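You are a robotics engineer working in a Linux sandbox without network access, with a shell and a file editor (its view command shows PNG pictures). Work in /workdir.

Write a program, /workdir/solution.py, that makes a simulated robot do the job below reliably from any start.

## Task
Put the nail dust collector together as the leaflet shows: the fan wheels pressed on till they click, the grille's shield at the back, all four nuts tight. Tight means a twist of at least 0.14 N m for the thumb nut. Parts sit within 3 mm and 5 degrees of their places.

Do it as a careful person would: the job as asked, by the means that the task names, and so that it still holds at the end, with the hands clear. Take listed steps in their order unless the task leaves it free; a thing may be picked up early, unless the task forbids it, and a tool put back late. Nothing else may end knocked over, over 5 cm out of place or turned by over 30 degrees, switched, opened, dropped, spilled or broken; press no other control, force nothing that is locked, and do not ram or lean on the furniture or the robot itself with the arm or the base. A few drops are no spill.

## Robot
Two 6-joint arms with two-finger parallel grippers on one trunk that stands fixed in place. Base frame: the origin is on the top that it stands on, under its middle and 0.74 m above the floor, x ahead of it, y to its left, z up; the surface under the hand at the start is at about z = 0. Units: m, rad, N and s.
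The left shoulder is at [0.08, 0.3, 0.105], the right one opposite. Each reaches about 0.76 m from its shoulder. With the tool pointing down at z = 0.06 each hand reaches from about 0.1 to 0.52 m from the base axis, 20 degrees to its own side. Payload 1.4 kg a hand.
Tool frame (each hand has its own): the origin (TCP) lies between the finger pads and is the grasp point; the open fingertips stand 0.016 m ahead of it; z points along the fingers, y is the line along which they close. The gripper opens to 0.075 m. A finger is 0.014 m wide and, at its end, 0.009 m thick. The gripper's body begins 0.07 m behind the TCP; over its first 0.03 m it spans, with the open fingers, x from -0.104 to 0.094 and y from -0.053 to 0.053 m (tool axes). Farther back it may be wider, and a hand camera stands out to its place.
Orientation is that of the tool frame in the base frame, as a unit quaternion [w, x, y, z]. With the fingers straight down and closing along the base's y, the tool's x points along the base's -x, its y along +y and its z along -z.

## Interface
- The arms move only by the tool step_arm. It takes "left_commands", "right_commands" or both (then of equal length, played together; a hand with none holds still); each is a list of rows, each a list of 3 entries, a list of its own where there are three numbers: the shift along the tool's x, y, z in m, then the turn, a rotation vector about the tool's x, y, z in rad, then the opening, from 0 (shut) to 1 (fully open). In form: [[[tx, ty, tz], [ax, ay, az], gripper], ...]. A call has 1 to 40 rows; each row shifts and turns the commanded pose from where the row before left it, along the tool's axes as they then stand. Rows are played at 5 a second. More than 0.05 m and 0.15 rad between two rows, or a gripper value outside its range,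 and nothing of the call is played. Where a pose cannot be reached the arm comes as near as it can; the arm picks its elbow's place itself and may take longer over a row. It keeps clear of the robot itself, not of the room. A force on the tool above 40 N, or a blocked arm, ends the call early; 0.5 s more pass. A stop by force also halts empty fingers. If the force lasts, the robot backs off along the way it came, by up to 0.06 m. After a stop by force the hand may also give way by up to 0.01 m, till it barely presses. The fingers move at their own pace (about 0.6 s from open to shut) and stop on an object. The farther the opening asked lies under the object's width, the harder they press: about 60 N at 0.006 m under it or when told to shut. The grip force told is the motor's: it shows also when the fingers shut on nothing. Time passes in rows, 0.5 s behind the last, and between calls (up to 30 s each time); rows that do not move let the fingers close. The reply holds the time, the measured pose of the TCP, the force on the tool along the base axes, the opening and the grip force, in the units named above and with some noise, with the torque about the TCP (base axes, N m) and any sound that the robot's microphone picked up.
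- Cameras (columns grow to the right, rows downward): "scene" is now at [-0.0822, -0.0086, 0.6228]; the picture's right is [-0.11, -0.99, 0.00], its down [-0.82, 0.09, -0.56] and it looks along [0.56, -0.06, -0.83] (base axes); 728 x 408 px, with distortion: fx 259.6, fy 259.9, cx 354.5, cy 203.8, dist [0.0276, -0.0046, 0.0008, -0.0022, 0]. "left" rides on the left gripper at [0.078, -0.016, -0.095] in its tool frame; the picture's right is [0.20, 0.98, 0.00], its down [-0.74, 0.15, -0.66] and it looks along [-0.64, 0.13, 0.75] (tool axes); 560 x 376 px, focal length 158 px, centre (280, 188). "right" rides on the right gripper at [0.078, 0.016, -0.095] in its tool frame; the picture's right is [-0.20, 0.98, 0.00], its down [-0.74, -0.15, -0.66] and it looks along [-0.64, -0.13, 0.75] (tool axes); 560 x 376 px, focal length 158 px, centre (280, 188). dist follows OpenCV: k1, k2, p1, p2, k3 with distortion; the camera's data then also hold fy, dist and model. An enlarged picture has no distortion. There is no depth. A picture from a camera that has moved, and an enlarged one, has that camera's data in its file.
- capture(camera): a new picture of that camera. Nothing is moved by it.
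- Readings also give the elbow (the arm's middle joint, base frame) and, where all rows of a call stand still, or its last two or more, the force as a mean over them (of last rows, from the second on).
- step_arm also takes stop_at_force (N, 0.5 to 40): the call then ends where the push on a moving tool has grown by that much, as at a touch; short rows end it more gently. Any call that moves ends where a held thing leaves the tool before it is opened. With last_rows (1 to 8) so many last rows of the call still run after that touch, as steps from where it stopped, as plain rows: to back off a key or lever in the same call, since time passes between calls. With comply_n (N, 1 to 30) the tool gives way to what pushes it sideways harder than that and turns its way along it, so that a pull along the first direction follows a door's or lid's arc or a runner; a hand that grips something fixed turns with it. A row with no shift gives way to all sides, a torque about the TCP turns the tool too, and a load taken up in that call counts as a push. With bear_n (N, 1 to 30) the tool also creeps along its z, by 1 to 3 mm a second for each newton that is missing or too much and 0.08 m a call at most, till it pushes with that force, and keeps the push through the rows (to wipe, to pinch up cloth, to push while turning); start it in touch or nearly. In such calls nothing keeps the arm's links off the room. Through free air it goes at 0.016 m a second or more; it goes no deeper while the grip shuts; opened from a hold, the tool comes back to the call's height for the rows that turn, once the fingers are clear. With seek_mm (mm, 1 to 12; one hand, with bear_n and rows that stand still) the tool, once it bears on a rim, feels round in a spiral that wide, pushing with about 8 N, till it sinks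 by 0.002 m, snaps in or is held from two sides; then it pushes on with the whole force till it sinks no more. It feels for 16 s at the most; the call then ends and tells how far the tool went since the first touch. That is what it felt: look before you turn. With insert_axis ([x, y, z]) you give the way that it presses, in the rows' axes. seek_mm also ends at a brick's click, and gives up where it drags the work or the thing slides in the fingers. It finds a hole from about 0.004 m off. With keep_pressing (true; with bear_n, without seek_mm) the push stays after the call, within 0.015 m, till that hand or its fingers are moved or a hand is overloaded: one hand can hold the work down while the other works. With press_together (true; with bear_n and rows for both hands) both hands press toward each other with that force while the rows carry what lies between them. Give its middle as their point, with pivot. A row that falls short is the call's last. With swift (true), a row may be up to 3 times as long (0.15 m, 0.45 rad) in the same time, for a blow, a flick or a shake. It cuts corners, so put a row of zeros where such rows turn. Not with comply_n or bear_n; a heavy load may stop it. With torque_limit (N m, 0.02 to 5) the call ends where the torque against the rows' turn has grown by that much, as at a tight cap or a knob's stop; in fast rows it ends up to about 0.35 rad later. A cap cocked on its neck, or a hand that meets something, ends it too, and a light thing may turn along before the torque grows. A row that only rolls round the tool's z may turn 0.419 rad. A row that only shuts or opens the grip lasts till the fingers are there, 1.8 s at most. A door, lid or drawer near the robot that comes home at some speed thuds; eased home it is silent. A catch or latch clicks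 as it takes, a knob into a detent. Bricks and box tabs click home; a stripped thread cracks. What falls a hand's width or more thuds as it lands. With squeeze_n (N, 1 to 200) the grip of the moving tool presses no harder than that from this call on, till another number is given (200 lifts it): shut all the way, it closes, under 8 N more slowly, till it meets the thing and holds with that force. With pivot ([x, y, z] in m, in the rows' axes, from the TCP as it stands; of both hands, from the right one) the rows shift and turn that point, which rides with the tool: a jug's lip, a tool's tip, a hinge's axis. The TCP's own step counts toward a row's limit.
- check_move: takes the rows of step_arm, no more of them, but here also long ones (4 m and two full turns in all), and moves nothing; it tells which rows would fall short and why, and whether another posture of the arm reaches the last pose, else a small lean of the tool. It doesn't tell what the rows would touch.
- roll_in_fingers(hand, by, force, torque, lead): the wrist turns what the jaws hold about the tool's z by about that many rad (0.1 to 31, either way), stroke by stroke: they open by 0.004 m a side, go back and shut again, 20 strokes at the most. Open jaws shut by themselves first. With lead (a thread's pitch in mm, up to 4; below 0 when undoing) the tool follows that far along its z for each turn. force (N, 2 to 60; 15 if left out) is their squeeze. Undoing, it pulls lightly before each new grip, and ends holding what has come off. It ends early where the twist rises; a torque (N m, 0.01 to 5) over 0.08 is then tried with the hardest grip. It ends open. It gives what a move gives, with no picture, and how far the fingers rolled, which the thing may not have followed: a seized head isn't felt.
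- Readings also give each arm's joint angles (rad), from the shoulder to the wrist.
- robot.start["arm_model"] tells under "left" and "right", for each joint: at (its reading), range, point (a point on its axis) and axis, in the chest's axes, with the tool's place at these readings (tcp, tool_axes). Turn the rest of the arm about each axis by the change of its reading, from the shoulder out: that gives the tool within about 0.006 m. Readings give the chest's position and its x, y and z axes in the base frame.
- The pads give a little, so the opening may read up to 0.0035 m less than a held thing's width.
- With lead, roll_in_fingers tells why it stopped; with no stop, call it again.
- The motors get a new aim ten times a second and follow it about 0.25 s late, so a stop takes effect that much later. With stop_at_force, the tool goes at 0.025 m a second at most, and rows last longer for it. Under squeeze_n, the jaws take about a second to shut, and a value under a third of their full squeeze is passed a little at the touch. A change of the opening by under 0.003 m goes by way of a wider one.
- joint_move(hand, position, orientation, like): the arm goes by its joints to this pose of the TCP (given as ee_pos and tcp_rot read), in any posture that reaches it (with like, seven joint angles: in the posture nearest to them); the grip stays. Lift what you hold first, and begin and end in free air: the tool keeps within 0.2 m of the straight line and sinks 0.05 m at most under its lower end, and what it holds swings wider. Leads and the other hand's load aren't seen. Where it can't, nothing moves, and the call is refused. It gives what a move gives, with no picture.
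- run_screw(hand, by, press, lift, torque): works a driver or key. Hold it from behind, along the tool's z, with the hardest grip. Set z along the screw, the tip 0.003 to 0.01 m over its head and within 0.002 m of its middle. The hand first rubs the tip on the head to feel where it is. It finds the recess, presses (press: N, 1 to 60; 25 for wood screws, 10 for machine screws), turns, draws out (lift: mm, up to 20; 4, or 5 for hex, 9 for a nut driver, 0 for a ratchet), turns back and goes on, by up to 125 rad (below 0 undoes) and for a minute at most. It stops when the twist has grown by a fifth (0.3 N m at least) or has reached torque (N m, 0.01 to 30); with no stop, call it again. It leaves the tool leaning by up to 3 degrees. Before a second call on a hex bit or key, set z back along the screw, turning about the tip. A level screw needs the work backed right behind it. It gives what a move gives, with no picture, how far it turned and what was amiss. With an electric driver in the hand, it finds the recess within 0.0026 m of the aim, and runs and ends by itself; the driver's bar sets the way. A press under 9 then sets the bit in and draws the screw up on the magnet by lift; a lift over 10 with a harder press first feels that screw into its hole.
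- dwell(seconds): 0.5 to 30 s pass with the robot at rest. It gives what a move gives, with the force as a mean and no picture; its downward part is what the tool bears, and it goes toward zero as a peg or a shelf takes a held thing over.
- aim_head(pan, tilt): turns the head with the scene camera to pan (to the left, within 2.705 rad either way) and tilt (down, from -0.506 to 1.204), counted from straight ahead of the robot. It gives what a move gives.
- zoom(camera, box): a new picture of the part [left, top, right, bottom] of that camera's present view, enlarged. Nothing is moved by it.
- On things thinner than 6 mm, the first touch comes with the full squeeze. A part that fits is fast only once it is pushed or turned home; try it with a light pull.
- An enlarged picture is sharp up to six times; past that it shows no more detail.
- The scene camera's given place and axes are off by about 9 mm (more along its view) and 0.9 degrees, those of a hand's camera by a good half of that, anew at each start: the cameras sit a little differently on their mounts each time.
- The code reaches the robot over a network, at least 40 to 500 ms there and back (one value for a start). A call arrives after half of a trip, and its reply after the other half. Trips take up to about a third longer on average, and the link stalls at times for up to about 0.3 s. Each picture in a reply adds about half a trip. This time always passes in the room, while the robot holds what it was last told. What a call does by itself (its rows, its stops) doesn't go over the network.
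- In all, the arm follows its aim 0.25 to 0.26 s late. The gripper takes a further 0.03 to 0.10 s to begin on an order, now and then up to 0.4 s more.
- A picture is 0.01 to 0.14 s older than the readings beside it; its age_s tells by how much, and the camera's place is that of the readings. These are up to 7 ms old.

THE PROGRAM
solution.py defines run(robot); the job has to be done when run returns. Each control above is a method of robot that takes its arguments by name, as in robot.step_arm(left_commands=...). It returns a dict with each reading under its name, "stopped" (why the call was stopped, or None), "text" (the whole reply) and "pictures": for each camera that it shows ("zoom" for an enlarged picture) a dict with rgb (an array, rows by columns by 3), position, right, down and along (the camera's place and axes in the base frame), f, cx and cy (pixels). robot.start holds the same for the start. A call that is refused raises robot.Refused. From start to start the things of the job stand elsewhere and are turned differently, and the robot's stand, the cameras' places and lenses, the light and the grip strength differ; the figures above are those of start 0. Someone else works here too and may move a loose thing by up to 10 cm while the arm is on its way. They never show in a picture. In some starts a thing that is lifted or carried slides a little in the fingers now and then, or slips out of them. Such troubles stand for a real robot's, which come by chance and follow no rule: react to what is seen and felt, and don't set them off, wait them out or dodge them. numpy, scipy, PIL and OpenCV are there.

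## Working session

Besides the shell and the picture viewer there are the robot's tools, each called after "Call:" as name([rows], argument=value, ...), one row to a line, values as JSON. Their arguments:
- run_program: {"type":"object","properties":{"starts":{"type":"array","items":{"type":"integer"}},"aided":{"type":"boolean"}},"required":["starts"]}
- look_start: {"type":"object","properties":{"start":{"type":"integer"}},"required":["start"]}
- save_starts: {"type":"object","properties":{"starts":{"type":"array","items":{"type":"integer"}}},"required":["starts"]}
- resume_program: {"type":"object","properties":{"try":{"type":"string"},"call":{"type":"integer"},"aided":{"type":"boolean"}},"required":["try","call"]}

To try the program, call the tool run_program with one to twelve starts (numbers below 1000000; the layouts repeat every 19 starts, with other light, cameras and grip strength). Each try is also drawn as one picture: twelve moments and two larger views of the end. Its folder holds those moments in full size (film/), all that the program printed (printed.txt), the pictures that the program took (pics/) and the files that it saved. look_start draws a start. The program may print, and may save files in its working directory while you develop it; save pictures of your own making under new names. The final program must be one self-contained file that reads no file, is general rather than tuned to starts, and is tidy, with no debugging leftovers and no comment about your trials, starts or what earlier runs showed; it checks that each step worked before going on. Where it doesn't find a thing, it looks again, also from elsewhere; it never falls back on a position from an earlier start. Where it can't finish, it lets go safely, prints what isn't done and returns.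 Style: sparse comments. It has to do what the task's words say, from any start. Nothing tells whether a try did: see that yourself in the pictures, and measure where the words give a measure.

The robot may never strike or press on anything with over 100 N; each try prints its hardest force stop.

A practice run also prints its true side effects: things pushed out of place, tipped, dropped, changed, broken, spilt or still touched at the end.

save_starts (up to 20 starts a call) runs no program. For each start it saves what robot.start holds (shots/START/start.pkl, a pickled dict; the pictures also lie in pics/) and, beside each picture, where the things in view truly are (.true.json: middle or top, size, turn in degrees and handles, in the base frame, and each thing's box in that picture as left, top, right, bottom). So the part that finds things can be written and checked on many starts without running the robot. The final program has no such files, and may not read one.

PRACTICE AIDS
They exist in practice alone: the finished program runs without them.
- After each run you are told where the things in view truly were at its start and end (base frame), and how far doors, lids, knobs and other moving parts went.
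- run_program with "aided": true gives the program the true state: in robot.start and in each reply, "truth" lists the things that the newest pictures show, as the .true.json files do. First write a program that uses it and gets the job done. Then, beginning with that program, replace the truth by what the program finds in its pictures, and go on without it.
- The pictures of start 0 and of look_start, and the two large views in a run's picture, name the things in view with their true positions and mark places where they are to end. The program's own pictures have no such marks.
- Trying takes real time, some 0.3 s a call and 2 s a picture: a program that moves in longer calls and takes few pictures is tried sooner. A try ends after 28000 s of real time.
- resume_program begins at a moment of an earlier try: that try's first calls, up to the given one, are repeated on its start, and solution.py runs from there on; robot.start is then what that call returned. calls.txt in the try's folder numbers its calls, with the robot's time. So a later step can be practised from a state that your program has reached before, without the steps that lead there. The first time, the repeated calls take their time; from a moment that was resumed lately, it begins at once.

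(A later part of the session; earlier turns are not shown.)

```bash
cd /workdir; cat src/s9_job.py
```

```text
# ---------------------------------------------------------------- the job

PARK = np.array([0, -.35, .85, .3, 1.57, 0])
ORDER = [(kind, i) for kind in ('motor', 'wheel', 'guard', 'filter', 'grille', 'nut', 'rest')
         for i in range(len(SEATS[kind][0]))]


class Eyes:
    """What the robot knows of the table, and the moves that it makes to find out."""

    def __init__(self, robot):
        self.robot, self.arm = robot, Arm(robot)
        self.calibration = Calibration(self.arm)
        self.case = Thing('case', np.eye(4))
        self.things, self.seated, self.ghosts = [], {}, []
        self.fixed, self.table, self.eye = robot_relief(self.arm), None, None
        self.held, self.hold, self.grip, self.source = None, None, None, None
        self.ready, self.troubles, self.random = False, 0, np.random.default_rng(0)

    def others(self, *skip):
        return [t for t in self.things if t is not self.held and t not in skip]

    def loose(self, kind=None):
        return [t for t in self.others(self.case) if t.seat is None and kind in (None, t.kind)]

    def missing(self, kind):
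        return len(SEATS[kind][0]) - sum(t.kind == kind for t in self.things)

    def set_case(self, T):
        self.case.T = levelled(T)
        for thing in self.seated.values():
            thing.T = self.case.T @ thing.seat

    def body(self):
        """The case, in one piece with its grille once that is on."""
        return Thing('closed', self.case.T) if ('grille', 0) in self.seated else self.case

    def hand(self):
        points = hand_points(max(self.arm.gap, self.arm.opening))
        return points if self.held is None else np.vstack([points, move(inv(self.grip), self.held.shape.sole)])

    def travel(self, goal):
        """Goes to a posture, or as near above it as is safe for a fast move."""
        arm = self.arm
        for _ in range(2):
            path = plan_travel(arm.target, goal, self.hand(), self.others(), self.fixed, arm.allows_path)
            if path is None:
                raise Trouble('no way leads there')
            # The first joint has some play, so it always arrives from the same side.
            path[-2:, 0] = path[-1, 0] + RUN_UP[0]
            stopped = arm.follow(list(path)) or arm.play([arm.aim - BASE * RUN_UP * k for k in (.5, 1)])
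            if stopped:
                raise Trouble(f'the arm was stopped: {stopped}')
            if not arm.fell_short():
                return
        raise Trouble('the arm does not get there')

    def occluders(self, view, thing):
        within = [self.case] + [t for t in self.seated.values() if t.kind not in ('nut', 'rest')]
        near = [(t.shape, t.T) for t in self.others(*within if thing.kind == 'closed' else [thing])
                if apart(t.T, view.T) < .35 or apart(t.T, thing.T) < .2]
        if self.held is not None and thing is not self.held:
            near.append((self.held.shape, self.arm.tool @ inv(self.grip)))
        return [(shape, inv(view.T) @ T) for shape, T in near]

    def measure(self, thing, view, T=None, across=.008, depth=.0035, lean=.009, turn=.04, rounds=2):
        """A thing's pose in a hand camera picture, and how well it matches."""
        T = thing.T if T is None else T
        seen = inv(view.T) @ T
        spread = [across, across, depth, lean, lean, .001 if thing.shape.round else turn]
        span = np.clip(2 * across * view.f / max(seen[2, 3], .05), 5, 70)
        seen, quality, _ = locate(view, thing.shape, seen, spread, span, self.occluders(view, thing), rounds=rounds)
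        note('measure', thing.kind, round(quality, 2), untwist(inv(T) @ view.T @ seen) / MMDEG, pic=(view, thing.shape, seen))
        return view.T @ seen, quality

    def hide(self, view, things):
        for thing in things:
            for points in hulls(thing.shape, thing.T):
                X = move(inv(view.T), points)
                if X[:, 2].min() > .01:
                    view.cover(X)

    def overview(self):
        """The scene camera's whole picture, and a sharper one of the table put together from enlargements."""
        robot = self.robot
        if self.eye is None:
            self.arm.follow([PARK])
            robot.aim_head(pan=-.45, tilt=.95)
        else:
            self.travel(PARK)
        whole = robot.capture(camera='scene')['pictures']['scene']
        size = np.tile(whole['rgb'].shape[1::-1], 2)
        boxes = [np.array([x - .34, y - .19, x + .34, y + .19]) * whole['f'] + [whole['cx'], whole['cy']] * 2
                 for y in (-.36, 0, .36) for x in (-.32, .32)]
        view = mosaic([robot.zoom(camera='scene', box=np.clip(b, 0, size).tolist())['pictures']['zoom'] for b in boxes])
        view.T = view.T if self.eye is None else self.eye
        cover_robot(view, self.arm.q)
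        return View(whole), view

    def survey(self, anchored=False):
        """Finds all loose parts with the scene camera; anchored, it trusts the case to be where it is known."""
        first, known, lenience = self.eye is None, self.loose(), .1 * max(self.troubles - 1, 0)
        whole, view = self.overview()
        self.things = [self.case, *self.seated.values()]
        T, quality = (None, 0) if first else self.measure(self.body(), view, depth=.005, lean=.01)
        if quality < GOOD:
            anchored = False
            found = find(view, self.body().kind, TABLE_MIDDLE, .45, slack=6 if first else 1, lenience=lenience)
            if not found:
                self.things += known
                raise Trouble('the case is not in sight')
            T = found[0][1]
        if first or anchored:
            view.T = self.eye = (self.case.T if anchored else levelled(T)) @ inv(T) @ view.T
        if not anchored:
            self.set_case(T)
        if first:
            views, correction = [View(self.robot.start['pictures']['scene']), whole], inv(whole.T) @ view.T
            for other in views:
                other.T = other.T @ correction
            self.leaflet_seen = inv(view.T) @ find_leaflet(views, self.case.T[:2, 3])
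        self.leaflet = Thing('leaflet', levelled(view.T @ self.leaflet_seen))
        self.fixed = np.maximum(Relief([self.leaflet], None, .006).map, robot_relief(self.arm))
        self.hide(view, [self.leaflet, *self.things, *self.ghosts * (self.troubles % 2 == 0)])
        for kind in ('grille', 'rest', 'filter', 'guard', 'wheel', 'motor', 'nut'):
            if self.missing(kind) > 0:
                found = find(view, kind, TABLE_MIDDLE, TABLE_RADIUS, self.missing(kind), lenience=lenience)
                self.things += [Thing(kind, levelled(T)) for _, T in found]
                self.hide(view, self.loose(kind))
                note('survey', kind, [(round(m, 2), *(T[:2, 3] / MM).round().tolist()) for m, T in found])
        # A part that is hidden now is looked for first where it was last seen.
        for thing in known:
            if self.missing(thing.kind) > 0 and all(apart(thing.T, t.T) > t.shape.half.min() + .01 for t in self.things):
                self.things.append(thing)
        if first or anchored and not self.seated:
            self.table = find_table(view, self.things)

    def calibrate(self, count):
        """Looks at the case from several sides to learn the arm's errors and the case's place."""
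        arm, calibration, case = self.arm, self.calibration, self.case
        calibration.new_stand(case.T)
        relief, hand, random = Relief(self.others(), self.fixed, .03), hand_points(OPEN), np.random.default_rng(0)
        target, facing, postures = move(case.T, [0, .01, .04]), rot([0, 0, bearing_of(case.T)]), []
        for side, lean, roll, u, v, far in random.uniform([-.7, -1.1, -1.7, -.35, -.55, .18], [.7, 0, 1.7, .35, -.35, .27], (4000, 6)):
            R = facing @ rot([side, lean, 0]) @ DOWN @ rot([0, 0, roll])
            ray = CAMERA[:3, :3] @ unit([u, v, 1])
            q = ik(pose(target - R @ (ray * far + CAMERA[:3, 3]), R), -.06) if R[2] @ ray < -.65 else None
            if q is not None and len(postures) < 60 and relief.clearance(arm_points(q, hand)[0]) > .04:
                postures.append(q)
        failures = 0
        while count:
            if failures > 3 or not postures:
                raise Trouble('the case cannot be measured')
            q = postures.pop(int(np.argmax([calibration.gain(q) - .15 * np.abs(q - arm.q).sum() for q in postures])))
            self.travel(q + RUN_UP)
            arm.follow([q], .01)
            view = arm.look()
            found = calibration.add(view, self.occluders(view, case))
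            note('calibrate', calibration.x[:6] / DEG, calibration.x[6:9] / MM, STAND / MM)
            count, failures = count - found, failures + (not found)
        self.set_case(calibration.stands[-1])

    def look_at(self, target, distance, attempt=0):
        found = lookouts(target, Relief(self.others(), self.fixed, .015), distance, attempt)
        if not found:
            raise Trouble('no posture gives a view')
        self.travel(min(found, key=lambda o: o[0] + .1 * np.abs(o[1] - self.arm.q).sum())[1])

    def confirm(self, thing):
        """Measures a loose part from here; where someone has moved it, it is looked for round about."""
        view = self.arm.look(thing.corners(), .02)
        T, quality = self.measure(thing, view)
        if thing.kind == 'grille' and quality < .75:
            # From afar, its shield may seem to be on the other side.
            T, quality = max((T, quality), self.measure(thing, view, thing.T @ flat(0, 0, np.pi)), key=lambda m: m[1])
        if quality < GOOD:
            view = self.arm.look()
            self.hide(view, self.others(thing))
            found = find(view, thing.kind, thing.T[:2, 3], .13)
            note('refind', thing.kind, [(round(m, 2), *(T[:2, 3] / MM).round().tolist()) for m, T in found], pic=(view, thing.shape, inv(view.T) @ (found[0][1] if found else thing.T)))
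            if not found:
                if thing is not self.case:
                    self.things.remove(thing)
                    self.ghosts.append(thing)
                raise Trouble(f'the {thing.kind} is not where it was')
            T = found[0][1]
        if thing is self.case:
            self.set_case(T)
        thing.T = levelled(T)
        return T

    def search(self, kind):
        """Looks with the hand camera where the scene camera cannot, and then everywhere else."""
        behind = self.case.T[:2, 3] + unit(self.case.T[:2, 3] - self.eye[:2, 3]) * .15
        places = [polar(.12, -.3), behind] + [polar(r, b) for r, b in ((.2, 1.6), (.36, 1.2), (.3, .5), (.3, -.4), (.5, 0), (.6, -.35))]
        for place in places:
            try:
                self.look_at(np.r_[place, .01], .26)
            except Trouble:
                continue
            view = self.arm.look()
            self.hide(view, [self.leaflet, *self.others()])
            cover_robot(view, self.arm.q)
            found = find(view, kind, place, .17, count=self.missing(kind))
            note('search', kind, place, [(round(m, 2), *(T[:2, 3] / MM).round().tolist()) for m, T in found], pic=(view, SHAPES[kind], inv(view.T) @ (found[0][1] if found else flat(*place))))
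            self.things += [Thing(kind, levelled(T)) for _, T in found]
            if found:
                return
        raise Trouble(f'no {kind} is in sight')


class Hands(Eyes):
    """Picking up, putting down and dragging."""

    def room(self, thing, gap, margins=(.004, .008, .012)):
        return Room(self.others(thing), self.fixed, min(width_of(thing.kind) + gap, OPEN), margins)

    def holds(self, thing, place=None):
        """The holds that suit both the part where it lies and the place, the best first."""
        kind, room = thing.kind, self.room(thing, .022)
        if place is None:
            holds = ranked_holds(kind, thing.T, room)
        else:
            holds = ranked_holds(kind, thing.T, room, [-18] if kind == 'motor' else [-16, -8, 0, 8])
            room = self.seat_room(thing)
            holds = [(cost + best_turn(kind, place, G, room)[0], G) for cost, G in holds[:24]]
        # After a setback, another hold gets its chance.
        holds = sorted([o for o in holds if o[0] < np.inf], key=lambda o: o[0] + self.troubles * self.random.random())
        if not near_robot(thing.T):
            return holds
        holds = self.allowed(thing, holds)
        if not holds and place is None and thing.shape.round:
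            return self.allowed(thing, ranked_holds(kind, thing.T, room, range(-40, 41, 4), (-16, -8, 8, 16)))
        return holds

    def allowed(self, thing, holds):
        """Close to the robot, the controller has the last word."""
        return list(islice((o for o in holds[:60] if self.arm.allows(ik(thing.T @ o[1]), width_of(thing.kind) + .022)), 4))

    def pick(self, thing, G):
        """Returns False if the part was not where the hold was planned for."""
        arm, kind, planned = self.arm, thing.kind, thing.T
        arm.opening = min(width_of(kind) + .022, OPEN)
        self.travel(above(ik(planned @ G), .045))
        T = self.confirm(thing)
        self.source = thing.T
        if thing.shape.round:
            T = on_level(T, (arm.tool @ arm.mount)[:3, 3], levelled(planned, T[2, 3] / 2 - MM if kind == 'nut' else T[2, 3]))
        if apart(T, planned) > .008 or abs(wrap(yaw_of(T) - yaw_of(planned))) > .12:
            return False
        return self.take(thing, levelled(T, np.clip(T[2, 3], -.007, .007)), G)

    def take(self, thing, T, G):
        arm, kind = self.arm, thing.kind
        q = ik(T @ G, .02)
        if q is None:
            return False
        # The fingertips find their place above the part; the shoulder lowers them, helped only where it would stray.
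        depth = (HOLDS[kind][2] - HOLDS[kind][1][1] + 7) * MM
        hover = q - dip(q, depth)
        stray = (inv(fk(q)) @ fk(hover))[1, 3]
        hover = shifted(hover, fk(q)[:3, 1] * (np.clip(stray, -.006, .006) - stray))
        descent = q - hover + 2 * FRICTION * np.sign(RUN_UP) * ((q - hover) * np.sign(RUN_UP) > .004)
        arm.follow([hover + RUN_UP], .015)
        miss = arm.settle(hover, tolerance=1.2 * MM)
        if miss > .005:
            return False
        arm.play(np.linspace(arm.aim, arm.aim + descent, 2 + int(depth / .005))[1:])
        note('at grasp', kind, round(miss / MM, 1), untwist(inv(fk(q)) @ arm.tool) / MMDEG, arm.lag / DEG)
        if np.linalg.norm((arm.tool - fk(q))[:3, 3]) > .0085:
            raise Trouble(f'the fingers do not get round the {kind}')
        arm.grip(0)
        offset = untwist(inv(T @ G) @ arm.tool) * [1, 0, 1, 0, 1, 0]
        note('grip', round(arm.gap / MM, 1), arm.reply['right_grip_force'], offset / MMDEG)
        self.held, self.hold, self.grip = thing, G, G @ twist(offset)
        if not self.holding() or arm.gap > width_of(kind) + .004:
            self.release()
            raise Trouble(f'the fingers missed the {kind}')
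        return True

    def holding(self):
        return self.held is not None and self.arm.gap > max(width_of(self.held.kind) - .005, .0008)

    def check_held(self):
        if not self.holding():
            thing, self.held = self.held, None
            raise Slipped(f'the {thing.kind} slipped out')

    def release(self, extra=.016, height=.035):
        thing, arm = self.held, self.arm
        thing.T = levelled(arm.tool @ inv(self.grip)) if thing.seat is None else self.case.T @ thing.seat
        arm.play([(arm.aim + arm.reading) / 2, arm.reading - arm.lag])
        arm.grip(min(width_of(thing.kind) + extra, OPEN))
        self.held = None
        arm.shift(UP * height)

    def height(self, place):
        return move(inv(place), (self.arm.tool @ inv(self.grip))[:3, 3])[2]

    def put(self, T):
        arm = self.arm
        q = ik(T @ self.grip, .03)
        arm.shift(UP * .03)
        self.check_held()
        self.travel(above(q, .025))
        self.check_held()
        arm.follow([above(q, .012), q, above(q, -.006)], .008)
        note('put', untwist(inv(T) @ arm.tool @ inv(self.grip)) / MMDEG)
        if self.height(T) > .016:
            raise Trouble(f'the {self.held.kind} does not come down')
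        self.release()

    def stow(self, thing, keep_off=(), *coming):
        """Takes a part to a clear place within easy reach."""
        for _ in range(4):
            self.bring_near(thing)
            places = free_places(thing, self.others(thing), self.fixed, self.table, keep_off)
            room = Room([*self.others(thing), *coming], self.fixed, min(width_of(thing.kind) + .022, OPEN))
            options = []
            for cost, G in self.holds(thing)[:6]:
                for extra, place in places[:150:3]:
                    turns = turns_of(thing.kind, 45) if thing.shape.round else [np.eye(4)]
                    options += [(cost + extra + room.cost(place @ turn @ G), G, place @ turn) for turn in turns]
                    if min(o[0] for o in options) < cost + extra:
                        break
            for cost, G, place in sorted(options, key=lambda o: o[0])[:30]:
                if cost < np.inf and self.arm.allows(ik(place @ G), width_of(thing.kind) + .016):
                    break
            else:
                raise Trouble(f'there is no room for the {thing.kind}')
            note('stow', thing.kind, round(cost, 1), thing.T[:2, 3] / MM, place[:2, 3] / MM)
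            if self.pick(thing, G):
                return self.put(place)
        raise Trouble(f'the {thing.kind} does not stay in place')

    def bring_near(self, thing):
        """Drags a part that cannot be gripped well where it lies, after clearing its way if need be."""
        for _ in range(7):
            holds = self.holds(thing)
            now = holds[0][0] if holds else np.inf
            if now < 4.5 or holds and thing.shape.round:
                return
            cost, step = plan_drag(thing, self.others(thing), self.fixed, self.table)
            options = [(cost, None, step)]
            if cost > 5:
                for other in self.loose():
                    if other is not thing and reach_of(other.T) < reach_of(thing.T) and apart(other.T, thing.T) < .4:
                        cost, step = plan_drag(thing, self.others(thing, other), self.fixed, self.table)
                        holds = self.holds(other)
                        options.append((cost + 2 + (min(holds[0][0], 4) if holds else 4) / 2, other, step))
            cost, other, step = min(options, key=lambda o: o[0])
            note('bring', thing.kind, round(now, 1), [(round(c, 1), o and o.kind) for c, o, _ in options], step)
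            if now < cost + 1:
                return
            if step is None:
                break
            if other is None:
                self.drag(thing, step)
            else:
                lane = np.vstack([footprint(thing.shape, T, .02) for T in (thing.T, pose(step) @ thing.T)])
                self.stow(other, [cv2.convexHull(lane)[:, 0]])
        raise Trouble(f'the {thing.kind} is out of reach')

    def drag(self, thing, step):
        arm, planned = self.arm, thing.T
        room = Room(self.others(thing), self.fixed, 0)
        for step in (step, step / 2, step / 4):
            T = plan_press(thing, step, room)
            if T is not None and (not near_robot(thing.T) or arm.allows(ik(T), 0)):
                break
        else:
            raise Trouble(f'the {thing.kind} is out of reach')
        arm.opening = 0
        self.travel(above(ik(T), .035))
        seen = self.confirm(thing)
        q = ik(levelled(seen, seen[2, 3]) @ inv(planned) @ T, .03)
        if q is None or apart(seen, planned) > .012:
            return
        arm.follow([above(q, .012), q], .008)
        if apart(arm.tool, fk(q)) > .018:
            raise Trouble('the arm does not get there')
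        arm.play([arm.aim + lead(q, -7 * UP) * k for k in (.3, .6, 1, 1)])
        start = arm.tool[:3, 3]
        note('pressed', (start - fk(q)[:3, 3]) / MM)
        path, count = [], int(np.linalg.norm(step) / .01) + 1
        for _ in range(count):
            q = shifted(q, step / count)
            path.append(q + lead(q, 3 * unit(step) - 7 * UP))
        arm.follow(path, .008)
        moved = (arm.tool[:3, 3] - start) * [1, 1, 0]
        note('dragged', step / MM, moved / MM)
        arm.play([(arm.aim + arm.reading) / 2, arm.reading])
        arm.shift(UP * .05, .015)
        thing.T = pose(moved) @ thing.T
        self.confirm(thing)

    def hemmed_in(self, place):
        """The small parts that could hardly be gripped with the case at a place."""
        def ease(thing, *more):
            room = Room([*self.others(thing, self.case), *more], self.fixed, width_of(thing.kind) + .022)
            return min([cost for cost, _ in ranked_holds(thing.kind, thing.T, room)], default=np.inf)
        return [t for t in self.loose() if t.shape.round and apart(t.T, place) < .26
                and ease(t, Thing('case', place)) > max(5, ease(t) + .5)]

    def move_case(self):
        """Sets the case where the hand can come straight down on every stud."""
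        arm, case = self.arm, self.case
        for _ in range(12):
            if max(reach_of(case.T @ pose([x * MM, y * MM, 0])) for x, y in STUDS) < .38:
                return
            holds = self.holds(case)
            for _, place, clash in case_places(case, self.loose(), self.fixed, self.table):
                room = Room(self.others(case, *clash), self.fixed, .03)
                options = [(cost + room.cost(place @ G), G) for cost, G in holds]
                cost, G = min(options, key=lambda o: o[0], default=(np.inf, None))
                if cost < np.inf:
                    break
            else:
                raise Trouble('there is no room for the case')
            clash = clash or self.hemmed_in(place)
            note('case place', round(reach_of(place), 2), round(bearing_of(place) / DEG), round(yaw_of(place) / DEG), [t.kind for t in clash], round(cost, 1))
            if clash:
                for thing in sorted(clash, key=lambda t: -t.shape.half[0]):
                    self.stow(thing, [footprint(case.shape, place, .035)], Thing('case', place))
                self.survey()
            elif self.pick(case, G):
                self.carry_case(place)
                self.calibrate(3)
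                self.survey(anchored=True)
        raise Trouble('the case could not be brought near')

    def carry_case(self, place):
        arm, weight = self.arm, 9 * UP
        start, goal = arm.q, ik(place @ self.grip, .03)
        path = plan_travel(above(start, .02), above(goal, .02), self.hand(), self.others(), self.fixed, arm.allows_path, .022)
        if path is None:
            self.release()
            raise Trouble('no way leads there')
        arm.play([arm.aim + lead(start, weight) * k for k in (.3, .6, 1)])
        arm.follow([q + lead(q, weight) for q in (start, *path)], .012)
        note('carried', untwist(inv(place) @ arm.tool @ inv(self.grip)) / MMDEG, arm.gap / MM)
        self.check_held()
        arm.follow([q + lead(q, weight * k) for q, k in ((above(goal, .02), 1), (above(goal, -.003), 1), (goal, 0))], .006)
        self.release()
        self.set_case(self.case.T)
```

```bash
cd /workdir; cat src/t1_fit.py
```

```text
THREAD, PITCH, TIGHT = 5 * MM, .8 * MM, .2
TRIALS = [(0, 0), (0, 0), (1.5, 0), (0, 1.5), (-1.5, 0), (0, -1.5), (2, 2), (-2, -2), (2, -2), (-2, 2)]


class Job(Hands):
    def fetch(self, kind, seat):
        for _ in range(7):
            if not self.loose(kind):
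                self.survey()
            if not self.loose(kind):
                self.search(kind)
            thing = min(self.loose(kind), key=lambda t: abs(reach_of(t.T) - .25))
            self.bring_near(thing)
            holds = self.holds(thing, self.case.T @ seat)
            note('fetch', kind, thing.T[:2, 3] / MM, [round(c, 1) for c, _ in holds[:3]])
            if not holds:
                self.stow(thing)
                continue
            G = holds[0][1]
            if kind in ('grille', 'rest'):
                self.preview(best_turn(kind, self.case.T @ seat, G, self.seat_room(thing))[1] @ G)
            if self.pick(thing, G):
                return thing
        raise Trouble(f'the {kind} could not be picked up')

    def sight_held(self, loosely):
        """Measures how the part sits in the fingers, in which it may have slid."""
        arm, thing = self.arm, self.held
        self.check_held()
        small = thing.kind == 'nut'
        view = arm.look(thing.corners(arm.tool @ inv(self.grip)), .015 if small else .008)
        camera, others = inv(arm.mount), self.occluders(view, thing)
        expected = camera @ inv(self.grip)
        best = 0, expected
        for slack, tilt in [(.4, 0), (1, 0), (5, 0), (3, 15), (3, -15)][loosely:3 if small else 5]:
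            spread = np.array([1.5 * MM, .6 * MM, 1.5 * MM, .7 * DEG, 2 * DEG, .5 * DEG]) * [slack, 1, slack, 1, slack, 1]
            spread = np.sqrt(adjoint(self.grip) ** 2 @ spread ** 2)
            if thing.shape.round:
                spread[5] = .001
            swing = pose(.011 * UP, rot([0, tilt * DEG, 0])) @ pose(-.011 * UP)
            seen, quality, _ = locate(view, thing.shape, camera @ swing @ inv(self.grip), spread,
                                      2 * slack * MM * view.f / .125, others)
            note('held', slack, round(quality, 2), untwist(inv(self.grip) @ inv(seen) @ camera) / MMDEG, pic=(view, thing.shape, seen))
            if quality > best[0] + .03:
                best = quality, seen
            if best[0] > .35 and small or best[0] > GOOD and angle_between(expected, best[1]) < 3 * DEG:
                break
        quality, seen = best
        steady = not loosely and np.linalg.norm((seen - expected)[:3, 3]) < .002
        if quality < (.25 if steady else .35):
            self.put_back()
        self.grip = inv(on_level(seen, np.zeros(3), expected) if small else seen) @ camera
        return view

    def put_back(self):
        kind = self.held.kind
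        self.put(self.source)
        raise Trouble(f'the {kind} did not go in')

    def sight_case(self, across=.003):
        view = self.arm.look(self.case.corners(), .005)
        held = self.held and self.held.kind
        for across in (across, .012):
            T, quality = self.measure(self.body(), view, across=across, turn=across * 4)
            if quality > GOOD and held != 'grille':
                self.set_case(T)
                return self.seen @ levelled(inv(self.seen) @ T) if held == 'rest' else T
            if quality > GOOD and apart(T, self.seen) < .009:
                return self.seen
        raise Trouble('the case is not where it was')

    def preview(self, tool):
        """A large part will hide its seat, so the empty hand measures it from the same posture beforehand."""
        q = above(ik(tool), .02)
        self.travel(q)
        self.arm.settle(q, tolerance=2 * MM)
        self.sight_case()
        self.seen = self.sight_case(.0015)

    def posture(self, place, height):
        q = ik(place @ pose(height * UP) @ self.grip, .03)
        if q is None:
            self.put_back()
        return q

    def hover(self, place, rim):
        """Hangs the held part just over a place; returns the shoulder's turn that lowers it to the rim."""
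        arm = self.arm
        q = self.posture(place, rim)
        lift = dip(q, .005)
        heights = np.arange(self.height(place) - rim, .015, -.01)
        if len(heights):
            arm.follow([above(q, h) - arm.lag + RUN_UP / 2 for h in heights], .012)
        miss = arm.settle(q - lift, move(inv(self.grip), self.held.shape.sole[::7]), .5 * MM, 6)
        note('settled', round(miss / MM, 2))
        return lift

    def align(self, seat, rim, bias):
        """Hovers and measures until the part hangs true; returns the seat's place and the turn down to the rim."""
        sole = self.held.shape.sole
        place = self.sight_case() @ seat
        for attempt in range(5):
            lift = self.hover(place @ bias, rim)
            self.sight_held(False)
            place = self.sight_case(.0015) @ seat
            off = move(inv(place @ bias) @ fk(self.arm.q + lift) @ inv(self.grip), sole) - sole
            if self.held.shape.round:
                off = off.mean(0, keepdims=True)
            note('hover', untwist(inv(place) @ fk(self.arm.q + lift) @ inv(self.grip)) / MMDEG)
            if np.abs(off[:, :2]).max() < (.6 + .2 * attempt) * MM:
                break
        return place, lift

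    def lower(self, place, lift, bottom, stir=True):
        """Lowers the held part as far as it goes; returns its height over the place at the first halt and at the end."""
        arm = self.arm
        wanted = self.height(place) - .012
        arm.play([arm.aim + lift * k for k in (.4, .8, 1.2, 1.6, 2, 2.4)])
        note('dipped', untwist(inv(place) @ arm.tool @ inv(self.grip)) / MMDEG, arm.reply['right_wrist_force'], arm.heard)
        touch = self.height(place)
        if stir and touch > max(wanted + .004, bottom + .002):
            self.stir()
            note('stirred', untwist(inv(place) @ arm.tool @ inv(self.grip)) / MMDEG, arm.reply['right_wrist_force'])
        while self.height(place) - wanted < .004 and wanted > bottom - .002:
            wanted = max(wanted - .005, bottom - .003)
            arm.follow([self.posture(place, wanted) - arm.lag], .003)
            note('lowered', untwist(inv(place) @ arm.tool @ inv(self.grip)) / MMDEG, arm.reply['right_wrist_force'], arm.heard)
        return touch, self.height(place)

    def stir(self):
        """Presses lightly and circles, so that a part which has caught an edge slides in."""
        arm = self.arm
        start, q = arm.aim, arm.q
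        circle = [lead(q, [3 * np.cos(a), 3 * np.sin(a), -3]) * min(a / 2, 1) for a in np.arange(1, 19) * np.pi / 4]
        arm.play([start + step for step in circle] + [start] * 2)

    def slot_in(self, seat, rim, slack):
        grip, home = self.grip, (rim + slack) / 2
        # The rest's pegs are short, so a touch beside them shows how deep it has to go.
        for x, y in [(0, 0), (6, 0), *TRIALS[1:8]] if self.held.kind == 'rest' else TRIALS[:6]:
            bias = flat(x * MM, y * MM)
            place, lift = self.align(seat, rim, bias)
            if angle_between(grip, self.grip) > 7 * DEG:
                return False
            touch, height = self.lower(place @ bias, lift, slack, stir=x < 6)
            if x == 6:
                home = height - 4 * MM
            elif height < home:
                return True
            self.arm.follow([self.arm.q, above(self.arm.q, .012)], .008)

    def slip_on(self, seat, rim, slack):
        """A nut slips some way onto its stud before the thread begins."""
        arm, place = self.arm, self.sight_case() @ seat
        view = self.sight_held(False)
        stud, contrast = find_stud(view, place)
        note('stud', round(contrast, 2), (inv(place) @ stud)[:2, 3] / MM, pic=(view, Shape((0, 0, 4.6, 11)), inv(view.T) @ stud))
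        place = stud if contrast > .12 else place
        for x, y in TRIALS:
            bias = flat(x * MM, y * MM)
            touch, height = self.lower(place @ bias, self.hover(place @ bias, rim), slack)
            nut = arm.tool @ inv(self.grip)
            if height < max(slack + 2 * MM, touch - 4 * MM) and apart(nut, place) < .004:
                self.held.stud = place @ bias
                return True
            # It rests on the stud's tip, which tells its depth in the picture.
            nut = on_level(nut, (arm.tool @ arm.mount)[:3, 3], raised(nut, np.clip(rim - touch, -.004, .004)))
            self.grip = inv(nut) @ arm.tool
            arm.follow([arm.q, above(arm.q, .01)], .008)
            self.check_held()

    def turn_seat(self, seat):
        """The seat, turned as suits the hand best."""
        kind, room = self.held.kind, self.seat_room(self.held)
        cost, place = best_turn(kind, self.case.T @ seat, self.grip, room, 3)
        if cost == np.inf and angle_between(self.hold, self.grip) < 4 * DEG:
            cost, place = best_turn(kind, self.case.T @ seat, self.hold, room, 3)
        note('turn', round(cost, 1))
        if cost == np.inf:
            self.put_back()
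        return inv(self.case.T) @ place

    def insert(self, seat, index):
        arm, thing, kind = self.arm, self.held, self.held.kind
        rim, slack = np.array(SEATS[kind][1:]) * MM
        clear = max(.088 - seat[2, 3], rim + (.022 if kind == 'nut' else .015))
        arm.shift(UP * .03)
        self.sight_held(True)
        for _ in range(3):
            grip, seat = self.grip, self.turn_seat(seat)
            q = above(self.posture(self.case.T @ seat, 0), clear)
            self.travel(q)
            arm.settle(q, tolerance=2 * MM)
            if kind != 'nut':
                self.sight_held(True)
            if angle_between(grip, self.grip) < 3 * DEG:
                break
        arm.heard = ''
        try:
            if not (self.slip_on if kind == 'nut' else self.slot_in)(seat, rim, slack):
                self.put_back()
        except Slipped:
            # From just above its place it may well have fallen in.
            if apart(arm.tool @ inv(self.grip), self.case.T @ seat) > .015:
                raise
            self.held = thing
        thing.seat = seat
        self.seated[kind, index] = thing
        self.release(.014 if kind == 'nut' else .006, clear)
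        thing.fast = 'snap' in arm.heard if kind == 'wheel' else kind != 'nut'
        if kind != 'nut':
            self.inspect(thing)

    def inspect(self, thing):
        """A part that does not lie flat in its place is taken out again."""
        kind, askew = thing.kind, []
        for _ in range(2):
            case = self.seen if kind == 'grille' else self.sight_case()
            T, quality = self.measure(thing, self.arm.look(thing.corners(), .008), case @ thing.seat, .002, .004, .04, .02)
            off = inv(case @ thing.seat) @ T
            note('seated', kind, round(quality, 2), untwist(off) / MMDEG)
            if quality > GOOD and off[2, 3] < (7.5 if kind == 'rest' else 4.6) * MM and lean_of(off) < 4.5 * DEG:
                return
            askew.append(off[2, 3])
            self.arm.shift(UP * .015)
        self.take_out(thing, np.mean(askew))

    def unseat(self, thing):
        self.seated = {step: t for step, t in self.seated.items() if t is not thing}
        thing.seat, thing.fast = None, False

    def take_out(self, thing, height):
        thing.T = raised(self.case.T @ thing.seat, np.clip(height, 0, .012))
        self.unseat(thing)
        self.arm.opening = width_of(thing.kind) + .012
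        self.travel(above(ik(thing.T @ self.grip, .1), .06))
        if not self.take(thing, thing.T, self.grip):
            raise Trouble(f'the {thing.kind} lies askew in the case')
        self.arm.shift(UP * .025, .005)
        self.put_back()

    def press(self, wheel):
        """Presses on the hub with the shut fingertips; returns whether it clicked."""
        arm = self.arm
        G = pose((wheel.shape.top + TIP) * UP, DOWN)
        q = ik(best_turn('wheel', wheel.T, G, self.room(wheel, -width_of('wheel')), 5)[1] @ G)
        arm.opening, arm.heard = 0, ''
        self.travel(above(q, .035))
        lift = dip(q, .007)
        arm.follow([q - lift + RUN_UP], .015)
        arm.settle(q - lift, [[0, 0, TIP]], MM)
        hover = arm.aim
        arm.play([hover + lift * k for k in (.4, .8, 1.2)])
        for force in (4, 10, 16, 22):
            stopped = arm.play([hover + lift * 1.2 + lead(q, -force * UP)] * 2)
            note('click', force, arm.heard)
            if stopped or 'snap' in arm.heard:
                break
        arm.follow([q - lift, above(q, .045)], .01)
        return 'snap' in arm.heard

    def click(self, wheel):
        for _ in range(2):
            if self.press(wheel):
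                return
            self.sight_case()
        self.take_out(wheel, .004)

    def seat_room(self, thing):
        return Room([], self.fixed, OPEN) if thing.kind == 'rest' else self.room(thing, .006, np.arange(4) * .002 + .004 * (thing.kind != 'motor'))

    def free_turns(self, nut):
        """The longest run of holds that take the upright hand clockwise round a nut."""
        room, runs = self.room(nut, .018), [[]]
        for angle in np.arange(0, -4 * np.pi, -.125):
            G = hold('nut', angle, 0) @ pose(-.002 * UP)
            q = ik(nut.T @ G)
            if q is None or abs(q[5]) > 1.8 or room.cost(nut.T @ G) == np.inf:
                runs.append([])
            else:
                runs[-1].append(G)
        return max(runs, key=len)

    def stroke(self, path, **options):
        """Turns the gripped nut, with each joint's aim leading by its friction."""
        aims = path - [self.arm.error(q) for q in path] + FRICTION * np.tanh(np.gradient(path, axis=0) / .002)
        return 'torque' in (self.arm.play(aims[1:], **options) or '')

    def wring(self):
        """The last, slow turn with the hardest grip; a second stop confirms the first."""
        arm = self.arm
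        for _ in range(2):
            T = arm.tool
            centre = pose(move(T, [0, 0, .01]))
            path = [ik(centre @ flat(0, 0, -angle) @ inv(centre) @ T, .1) for angle in np.arange(1, 40) * .018]
            stopped = arm.play([q - arm.error(q) for q in path if q is not None], torque_limit=TIGHT)
            note('wring', stopped and stopped[:20], untwist(inv(T) @ arm.tool) / MMDEG)
            if 'torque' not in (stopped or ''):
                return False
        return True

    def tighten(self, nut):
        """Runs a nut down its stud stroke by stroke, and wrings it tight."""
        arm, holds = self.arm, self.free_turns(nut)
        if len(holds) < 8:
            raise Trouble('there is no room to turn the nut')
        arm.opening, snug, misses = .038, False, 0
        start = ik(raised(nut.T, THREAD) @ holds[0], .1)
        self.travel(above(start, .03))
        arm.settle(above(start, .02), tolerance=2 * MM)
        base = self.sight_case(.002) @ nut.seat
        if nut.stud is not None and apart(nut.stud, base) < .005:
            base[:2, 3] = nut.stud[:2, 3]
        nut.stud = None
        for count in range(int(75 / (.125 * len(holds))) + 8):
            left = max(THREAD - PITCH * nut.turned / 2 / np.pi, 0)
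            place = levelled(base, base[2, 3] + left - MM)
            path = np.array([ik(place @ G, .1) for G in holds])
            arm.settle(path[0], tolerance=(2 if count else 1.5) * MM)
            arm.play([arm.reading])
            arm.grip(0, 200 if snug else 25)
            missed = abs(arm.gap - width_of('nut')) > .004
            if missed:
                misses += 1
            elif not snug:
                options = dict(torque_limit=.1) if left < MM else {}
                snug = self.stroke(path + [lead(q, -2 * UP * (nut.turned < 6)) for q in path], **options)
            elif self.wring():
                note('tight', round(nut.turned, 1))
                arm.grip(.038)
                arm.shift(UP * .04)
                return
            else:
                snug = False
            reached = int(np.argmin(np.abs(path[:, 5] - arm.q[5])))
            nut.turned += .125 * reached
            astray = apart(place @ holds[reached], arm.tool) > .0035
            note('stroke', round(nut.turned, 1), snug, round(arm.gap / MM, 1), untwist(inv(place @ holds[reached]) @ arm.tool) / MMDEG)
            arm.grip(.038)
            if misses > 2:
                arm.shift(UP * .02)
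                base = self.sight_case() @ nut.seat
                if find_stud(arm.look(nut.corners(base), .015), base)[1] > .12:
                    self.unseat(nut)
                raise Trouble('the fingers miss the nut')
            back = path[reached::-2] + RUN_UP * np.linspace(0, .5, reached // 2 + 1)[:, None]
            arm.play([q - arm.error(q) for q in back], swift=True)
            if count % 5 == 4:
                arm.resync()
            if missed or astray:
                arm.settle(path[0], tolerance=2 * MM)
                base = self.sight_case(.002) @ nut.seat
        raise Trouble('the nut does not get tight')

    def step(self, kind, index):
        if (kind, index) not in self.seated:
            seat = pose(np.array(SEATS[kind][0][index]) * MM)
            self.fetch(kind, seat)
            self.insert(seat, index)
        thing = self.seated[kind, index]
        if not thing.fast:
            (self.click if kind == 'wheel' else self.tighten)(thing)
            thing.fast = True

    def prepare(self):
        self.survey()
        self.calibrate(3 if self.calibration.sights else 5)
        self.survey(anchored=True)
        self.move_case()
        self.ready = True

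    def let_go(self):
        """Sets down what the hand holds and lifts it clear."""
        arm = self.arm
        if self.holding():
            try:
                self.put(self.source)
            except Trouble:
                arm.shift(-UP * .25, stop_at_force=8)
                self.release()
        self.held = None
        arm.grip(min(arm.gap + .006, OPEN))
        arm.shift(UP * .04)
        arm.resync()

    def todo(self):
        return [step for step in ORDER if step not in self.seated or not self.seated[step].fast]

    def work(self):
        while self.todo() and self.troubles < 6:
            try:
                if self.troubles:
                    self.let_go()
                if not self.ready:
                    self.prepare()
                else:
                    if self.troubles:
                        self.survey()
                    self.step(*self.todo()[0])
                self.troubles, self.ghosts = 0, []
                checkpoint(self)
            except Exception as trouble:
                print(f'Trying again: {trouble}')
                note('TROUBLE', _tb.format_exc() if not isinstance(trouble, Trouble) else trouble)
                self.troubles += 1
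        try:
            self.let_go()
            self.travel(PARK)
        except Trouble as trouble:
            print(f'The arm is not parked: {trouble}')
        print('Not done: ' + ', '.join(f'{kind} {index + 1}' for kind, index in self.todo()) if self.todo() else 'Done.')


def run(robot):
    Job(robot).work()
```

```bash
cd /workdir; ls runs | sed 's/_start.*//' | uniq -c | tail -12; grep -H "slipped out" runs/03[5-9]*/log.txt runs/04*/log.txt | cut -c1-140 | head -60; cat dev/st.py; cat dev/dry.py dev/dry.sh dev/ed.py dev/f.sh
```

```text
      1 031
      1 032
      1 033
      1 034
      1 035
      1 036
      1 037
     12 038
     12 039
     12 040
      1 041
     12 042
runs/039_start25/log.txt:1457 2488s TROUBLE the rest slipped out 
runs/040_start29/log.txt:630 1015s TROUBLE the grille slipped out 
runs/040_start29/log.txt:677 1060s TROUBLE the grille slipped out 
runs/040_start29/log.txt:716 1106s TROUBLE the grille slipped out 
runs/040_start29/log.txt:752 1150s TROUBLE the grille slipped out 
runs/040_start29/log.txt:780 1194s TROUBLE the grille slipped out 
runs/040_start29/log.txt:808 1236s TROUBLE the grille slipped out 
from lib import *
import zlib
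for _f in sorted(glob.glob('/workdir/src/t[1-9]*.py')): exec(compile(open(_f).read(),_f,'exec'))
_h=open('/workdir/dev/hook.py').read();exec(_h[_h.index('def _restore'):_h.index('def run')])
MMDEG=np.repeat([MM,DEG],3)
def note(*a,**k): pass
def state(fn):
    n,s,w=pickle.loads(zlib.decompress(open(fn,'rb').read()));j=_restore(s,{});j.calibration.apply();return j
def replay(run,k):
    log,views=pickle.load(open(run+'/log.pkl','rb'));_,n,T,f,c,seen,gap,mount=[v for v in views if v[0]==k][0]
    calls=[l[0] for l in log if l[1] in('zoom','capture')];fns=sorted(glob.glob(run+'/pics/*.png'),key=lambda x:int(x.split('/')[-1].split('_')[0]))[-len(calls):]
    fn=fns[max(i for i,c in enumerate(calls) if c<=n)]
    v=View(load(fn));v.T=T
    for side in (-1, 1):
        v.cover(move(inv(mount), np.array([(x, side * (gap / MM / 2 + y), z) for z, xs, ys in ((18, (-9, 9), (0, 5)), (-20, (-45, 14), (0, 10)), (-66, (-70, 17), (0, 27))) for x in xs for y in ys]) * MM))
    return v,seen,[l for l in log if l[0]<=n and 'right_ee_pos' in l[3]][-1][3]

def truth(run,k,name):
    log,views=pickle.load(open(run+'/log.pkl','rb'));n=[v for v in views if v[0]==k][0][1]
    r=[l for l in log if l[0]<=n and l[1] in('zoom','capture')][-1][3]
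    return [t for t in r['truth'] if t['name'].endswith(name)]
def overlay(v,shape,T,others=(),gamma=1):
    im=np.clip((v.rgb/np.percentile(v.rgb,99.5))**gamma*255,0,255).astype(np.uint8)
    if T is not None:
        for p in v.visible(shape,T,others,5)[1]: cv2.circle(im,tuple(np.rint(p*16).astype(int)),9,(255,0,0),-1,cv2.LINE_AA,4)
    return im
def sheet(ims,cols=3,fn='view/a.png'):
    ims=list(ims)+[0*ims[0]]*(-len(ims)%cols)
    cv2.imwrite('/workdir/'+fn,np.vstack([np.hstack(ims[i:i+cols]) for i in range(0,len(ims),cols)])[...,::-1])
import os,sys; os.chdir('/workdir'); sys.path.insert(0,'dev')
from st import *
import lib; lib.note=note
from lay import layout
from t21 import top
TABLE=state('runs/038_start10/state144.z').table;STAND[:]=0
def parts(s):
    th=layout(s)
    for f in glob.glob(f'runs/038_start{s}/log.pkl')+[f for f in glob.glob('runs/04*/log.pkl')+glob.glob('runs/039*/log.pkl') if int(f.split('start')[1].split('/')[0])%19==s][:1]:
        for n,name,k,r in pickle.load(open(f,'rb'))[0][:40]:
            for t in r.get('truth',[]):
                if not any(t['name']==u['name'] and np.abs(np.subtract(t['centre'],u['centre'])).max()<.03 for u in th) and sum(t['name']==u['name'] for u in th)<len(SEATS.get(t['name'].split()[-1],[[0]])[0]): th.append(t)
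    return [Thing(t['name'].split()[-1],flat(*t['centre'][:2],t['yaw']*DEG)) for t in th if t['name'].split()[-1] in SHAPES]
class FakeArm:
    gap=opening=OPEN;target=PARK;q=PARK
    def allows(s,q,o): return True
    def error(s,q): return 0*q
class Dry(Job):
    def __init__(s,things):
        s.arm=FakeArm();s.leaflet=[t for t in things if t.kind=='leaflet'][0];pass
        s.things=[t for t in things if t is not s.leaflet];s.case=[t for t in things if t.kind=='case'][0];s.seated={}
        s.fixed=np.maximum(Relief([s.leaflet],None,.006).map,robot_relief(s.arm));s.held=None;s.troubles=0;s.random=np.random.default_rng(0);s.log=[];s.marks=[]
        s.table=cv2.convexHull(np.vstack([TABLE,[FOOT * [1, -1], (-.05, -.15)]]+[footprint(t.shape,t.T,-.005) for t in s.things]).astype(np.float32))[:,0]
    def travel(s,goal):
        p=plan_travel(s.arm.target,goal,s.hand(),s.others(),s.fixed,lambda p:True)
        if p is None: raise Trouble('no way')
        s.arm.target=s.arm.q=goal
    def pick(s,t,G):
        s.arm.gap=s.arm.opening=min(width_of(t.kind)+.022,OPEN);q=ik(t.T@G);s.travel(above(q,.045));s.held,s.grip=t,G;s.arm.target=above(q,.03);s.arm.gap=s.arm.opening=width_of(t.kind)
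        c=s.room(t,.022).cost(t.T@G)
        if c>2.6: s.log.append(f'{t.kind}@{c:.1f}')
        return True
    def put(s,T):
        s.travel(above(ik(T@s.grip,.03),.025));s.log.append('stow-'+s.held.kind[:3]);s.held.T=T;s.held=None
    def drag(s,t,step):
        room=Room(s.others(t),s.fixed,0)
        for k,step in enumerate((step,step/2,step/4)):
            T=plan_press(t,step,room)
            if T is not None:break
        else: raise Trouble('no press')
        s.arm.gap=s.arm.opening=0;q=ik(T);s.travel(above(q,.035));t.T=pose(step)@t.T;s.arm.target=above(ik(pose(step)@T),.05)
        s.log.append(f'drag-{t.kind[:3]}({np.linalg.norm(step)*100:.0f}{"!"*k} q1={q[0]:.2f} t{np.arccos(-T[2,2])/DEG:.0f})')
    def carry_case(s,place):
        g=ik(place@s.grip,.03)
        if plan_travel(s.arm.target,above(g,.02),s.hand(),s.others(),s.fixed,lambda p:True,.022) is None: raise Trouble('no way case')
        s.held=None;s.set_case(place);s.arm.target=above(g,.05)
    def calibrate(s,n):pass
    def survey(s,anchored=False):pass
    def search(s,k): raise LookupError
    def preview(s,tool): s.travel(above(ik(tool),.02))
    def insert(s,seat,index):
        t=s.held;cost,place=best_turn(t.kind,s.case.T@seat,s.grip,s.seat_room(t),3)
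        if cost>2.2: s.log.append(f'seat-{t.kind}:{cost:.1f}')
        seat=inv(s.case.T)@place;s.travel(above(ik(place@s.grip,.03),max(.088-seat[2,3],.03)));t.seat=seat;t.T=place;s.seated[t.kind,index]=t;s.held=None;t.fast=t.kind not in('wheel','nut')
    def click(s,w):
        G=pose((w.shape.top+TIP)*UP,DOWN);c,T=best_turn('wheel',w.T,G,s.room(w,-width_of('wheel')),5)
        if c>1.3: s.log.append(f'click:{c:.1f}')
    def tighten(s,n):
        k=len(s.free_turns(n))
        if k<22: s.log.append(f'turns:{k}')
def dry(s,seed=None):
    things=parts(s);t0=time.time();tag=''
    if seed is not None:
        r=np.random.default_rng(seed*19+s)
        for _ in range(99):
            t=r.choice([t for t in things if t.kind not in('leaflet',)]);a=r.uniform(0,7);d=r.uniform(.05,.1);T=pose([d*np.cos(a),d*np.sin(a),0])@t.T
            if inside(TABLE,[T[:2,3]]) and reach_of(T)>.1 and np.hypot(*T[:2,3])>.09 and not any(overlap(footprint(t.shape,T,.005),footprint(u.shape,u.T))>0 for u in things if u is not t): t.T=T;tag=f'{t.kind}->{T[:2,3].round(2)}';break
    j=Dry(things)
    try:
        j.move_case()
        for st in ORDER:
            try: j.step(*st)
            except LookupError: j.log.append('absent-'+st[0])
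    except Trouble as e: j.log.append(f'FAIL {e}')
    print(s,seed,tag,*j.log,f'{time.time()-t0:.0f}s',flush=True);return j
if __name__=='__main__':
    for a in sys.argv[1:]:
        s,_,seed=a.partition(':');j=dry(int(s),int(seed) if seed else None)
    if len(sys.argv)==2: sheet([top(j)],1)
export OMP_NUM_THREADS=1 OPENBLAS_NUM_THREADS=1; cd /workdir
a=(); b=(); i=0; for x in "$@"; do if (( i++ % 2 )); then b+=($x); else a+=($x); fi; done
(python3 dev/dry.py ${a[@]} > /tmp/d1 2>&1 &  python3 dev/dry.py ${b[@]} > /tmp/d2 2>&1; wait); cat /tmp/d1 /tmp/d2 | sed 's/ None //'
import glob
def sub(fn,a,b,cnt=1):
    fn=glob.glob(f'/workdir/src/{fn}*.py')[0];s=open(fn).read();assert a in s,(fn,a);open(fn,'w').write(s.replace(a,b,cnt))
def between(fn,a,b,new):
    fn=glob.glob(f'/workdir/src/{fn}*.py')[0];s=open(fn).read();i=s.index(a);j=s.index(b,i+1) if b else len(s);open(fn,'w').write(s[:i]+new+s[j:])
f () 
{ 
    awk -v a=$2 -v b=$3 '$1>=a && $1<=b' /workdir/runs/$1/log.txt | grep -v -e ' survey ' -e ' calibrate ' -e ' sight ' | sed 's/np.float64//g; s/  */ /g; s/\[ /[/g' | cut -c1-${4:-120}
}
f "$@"
```

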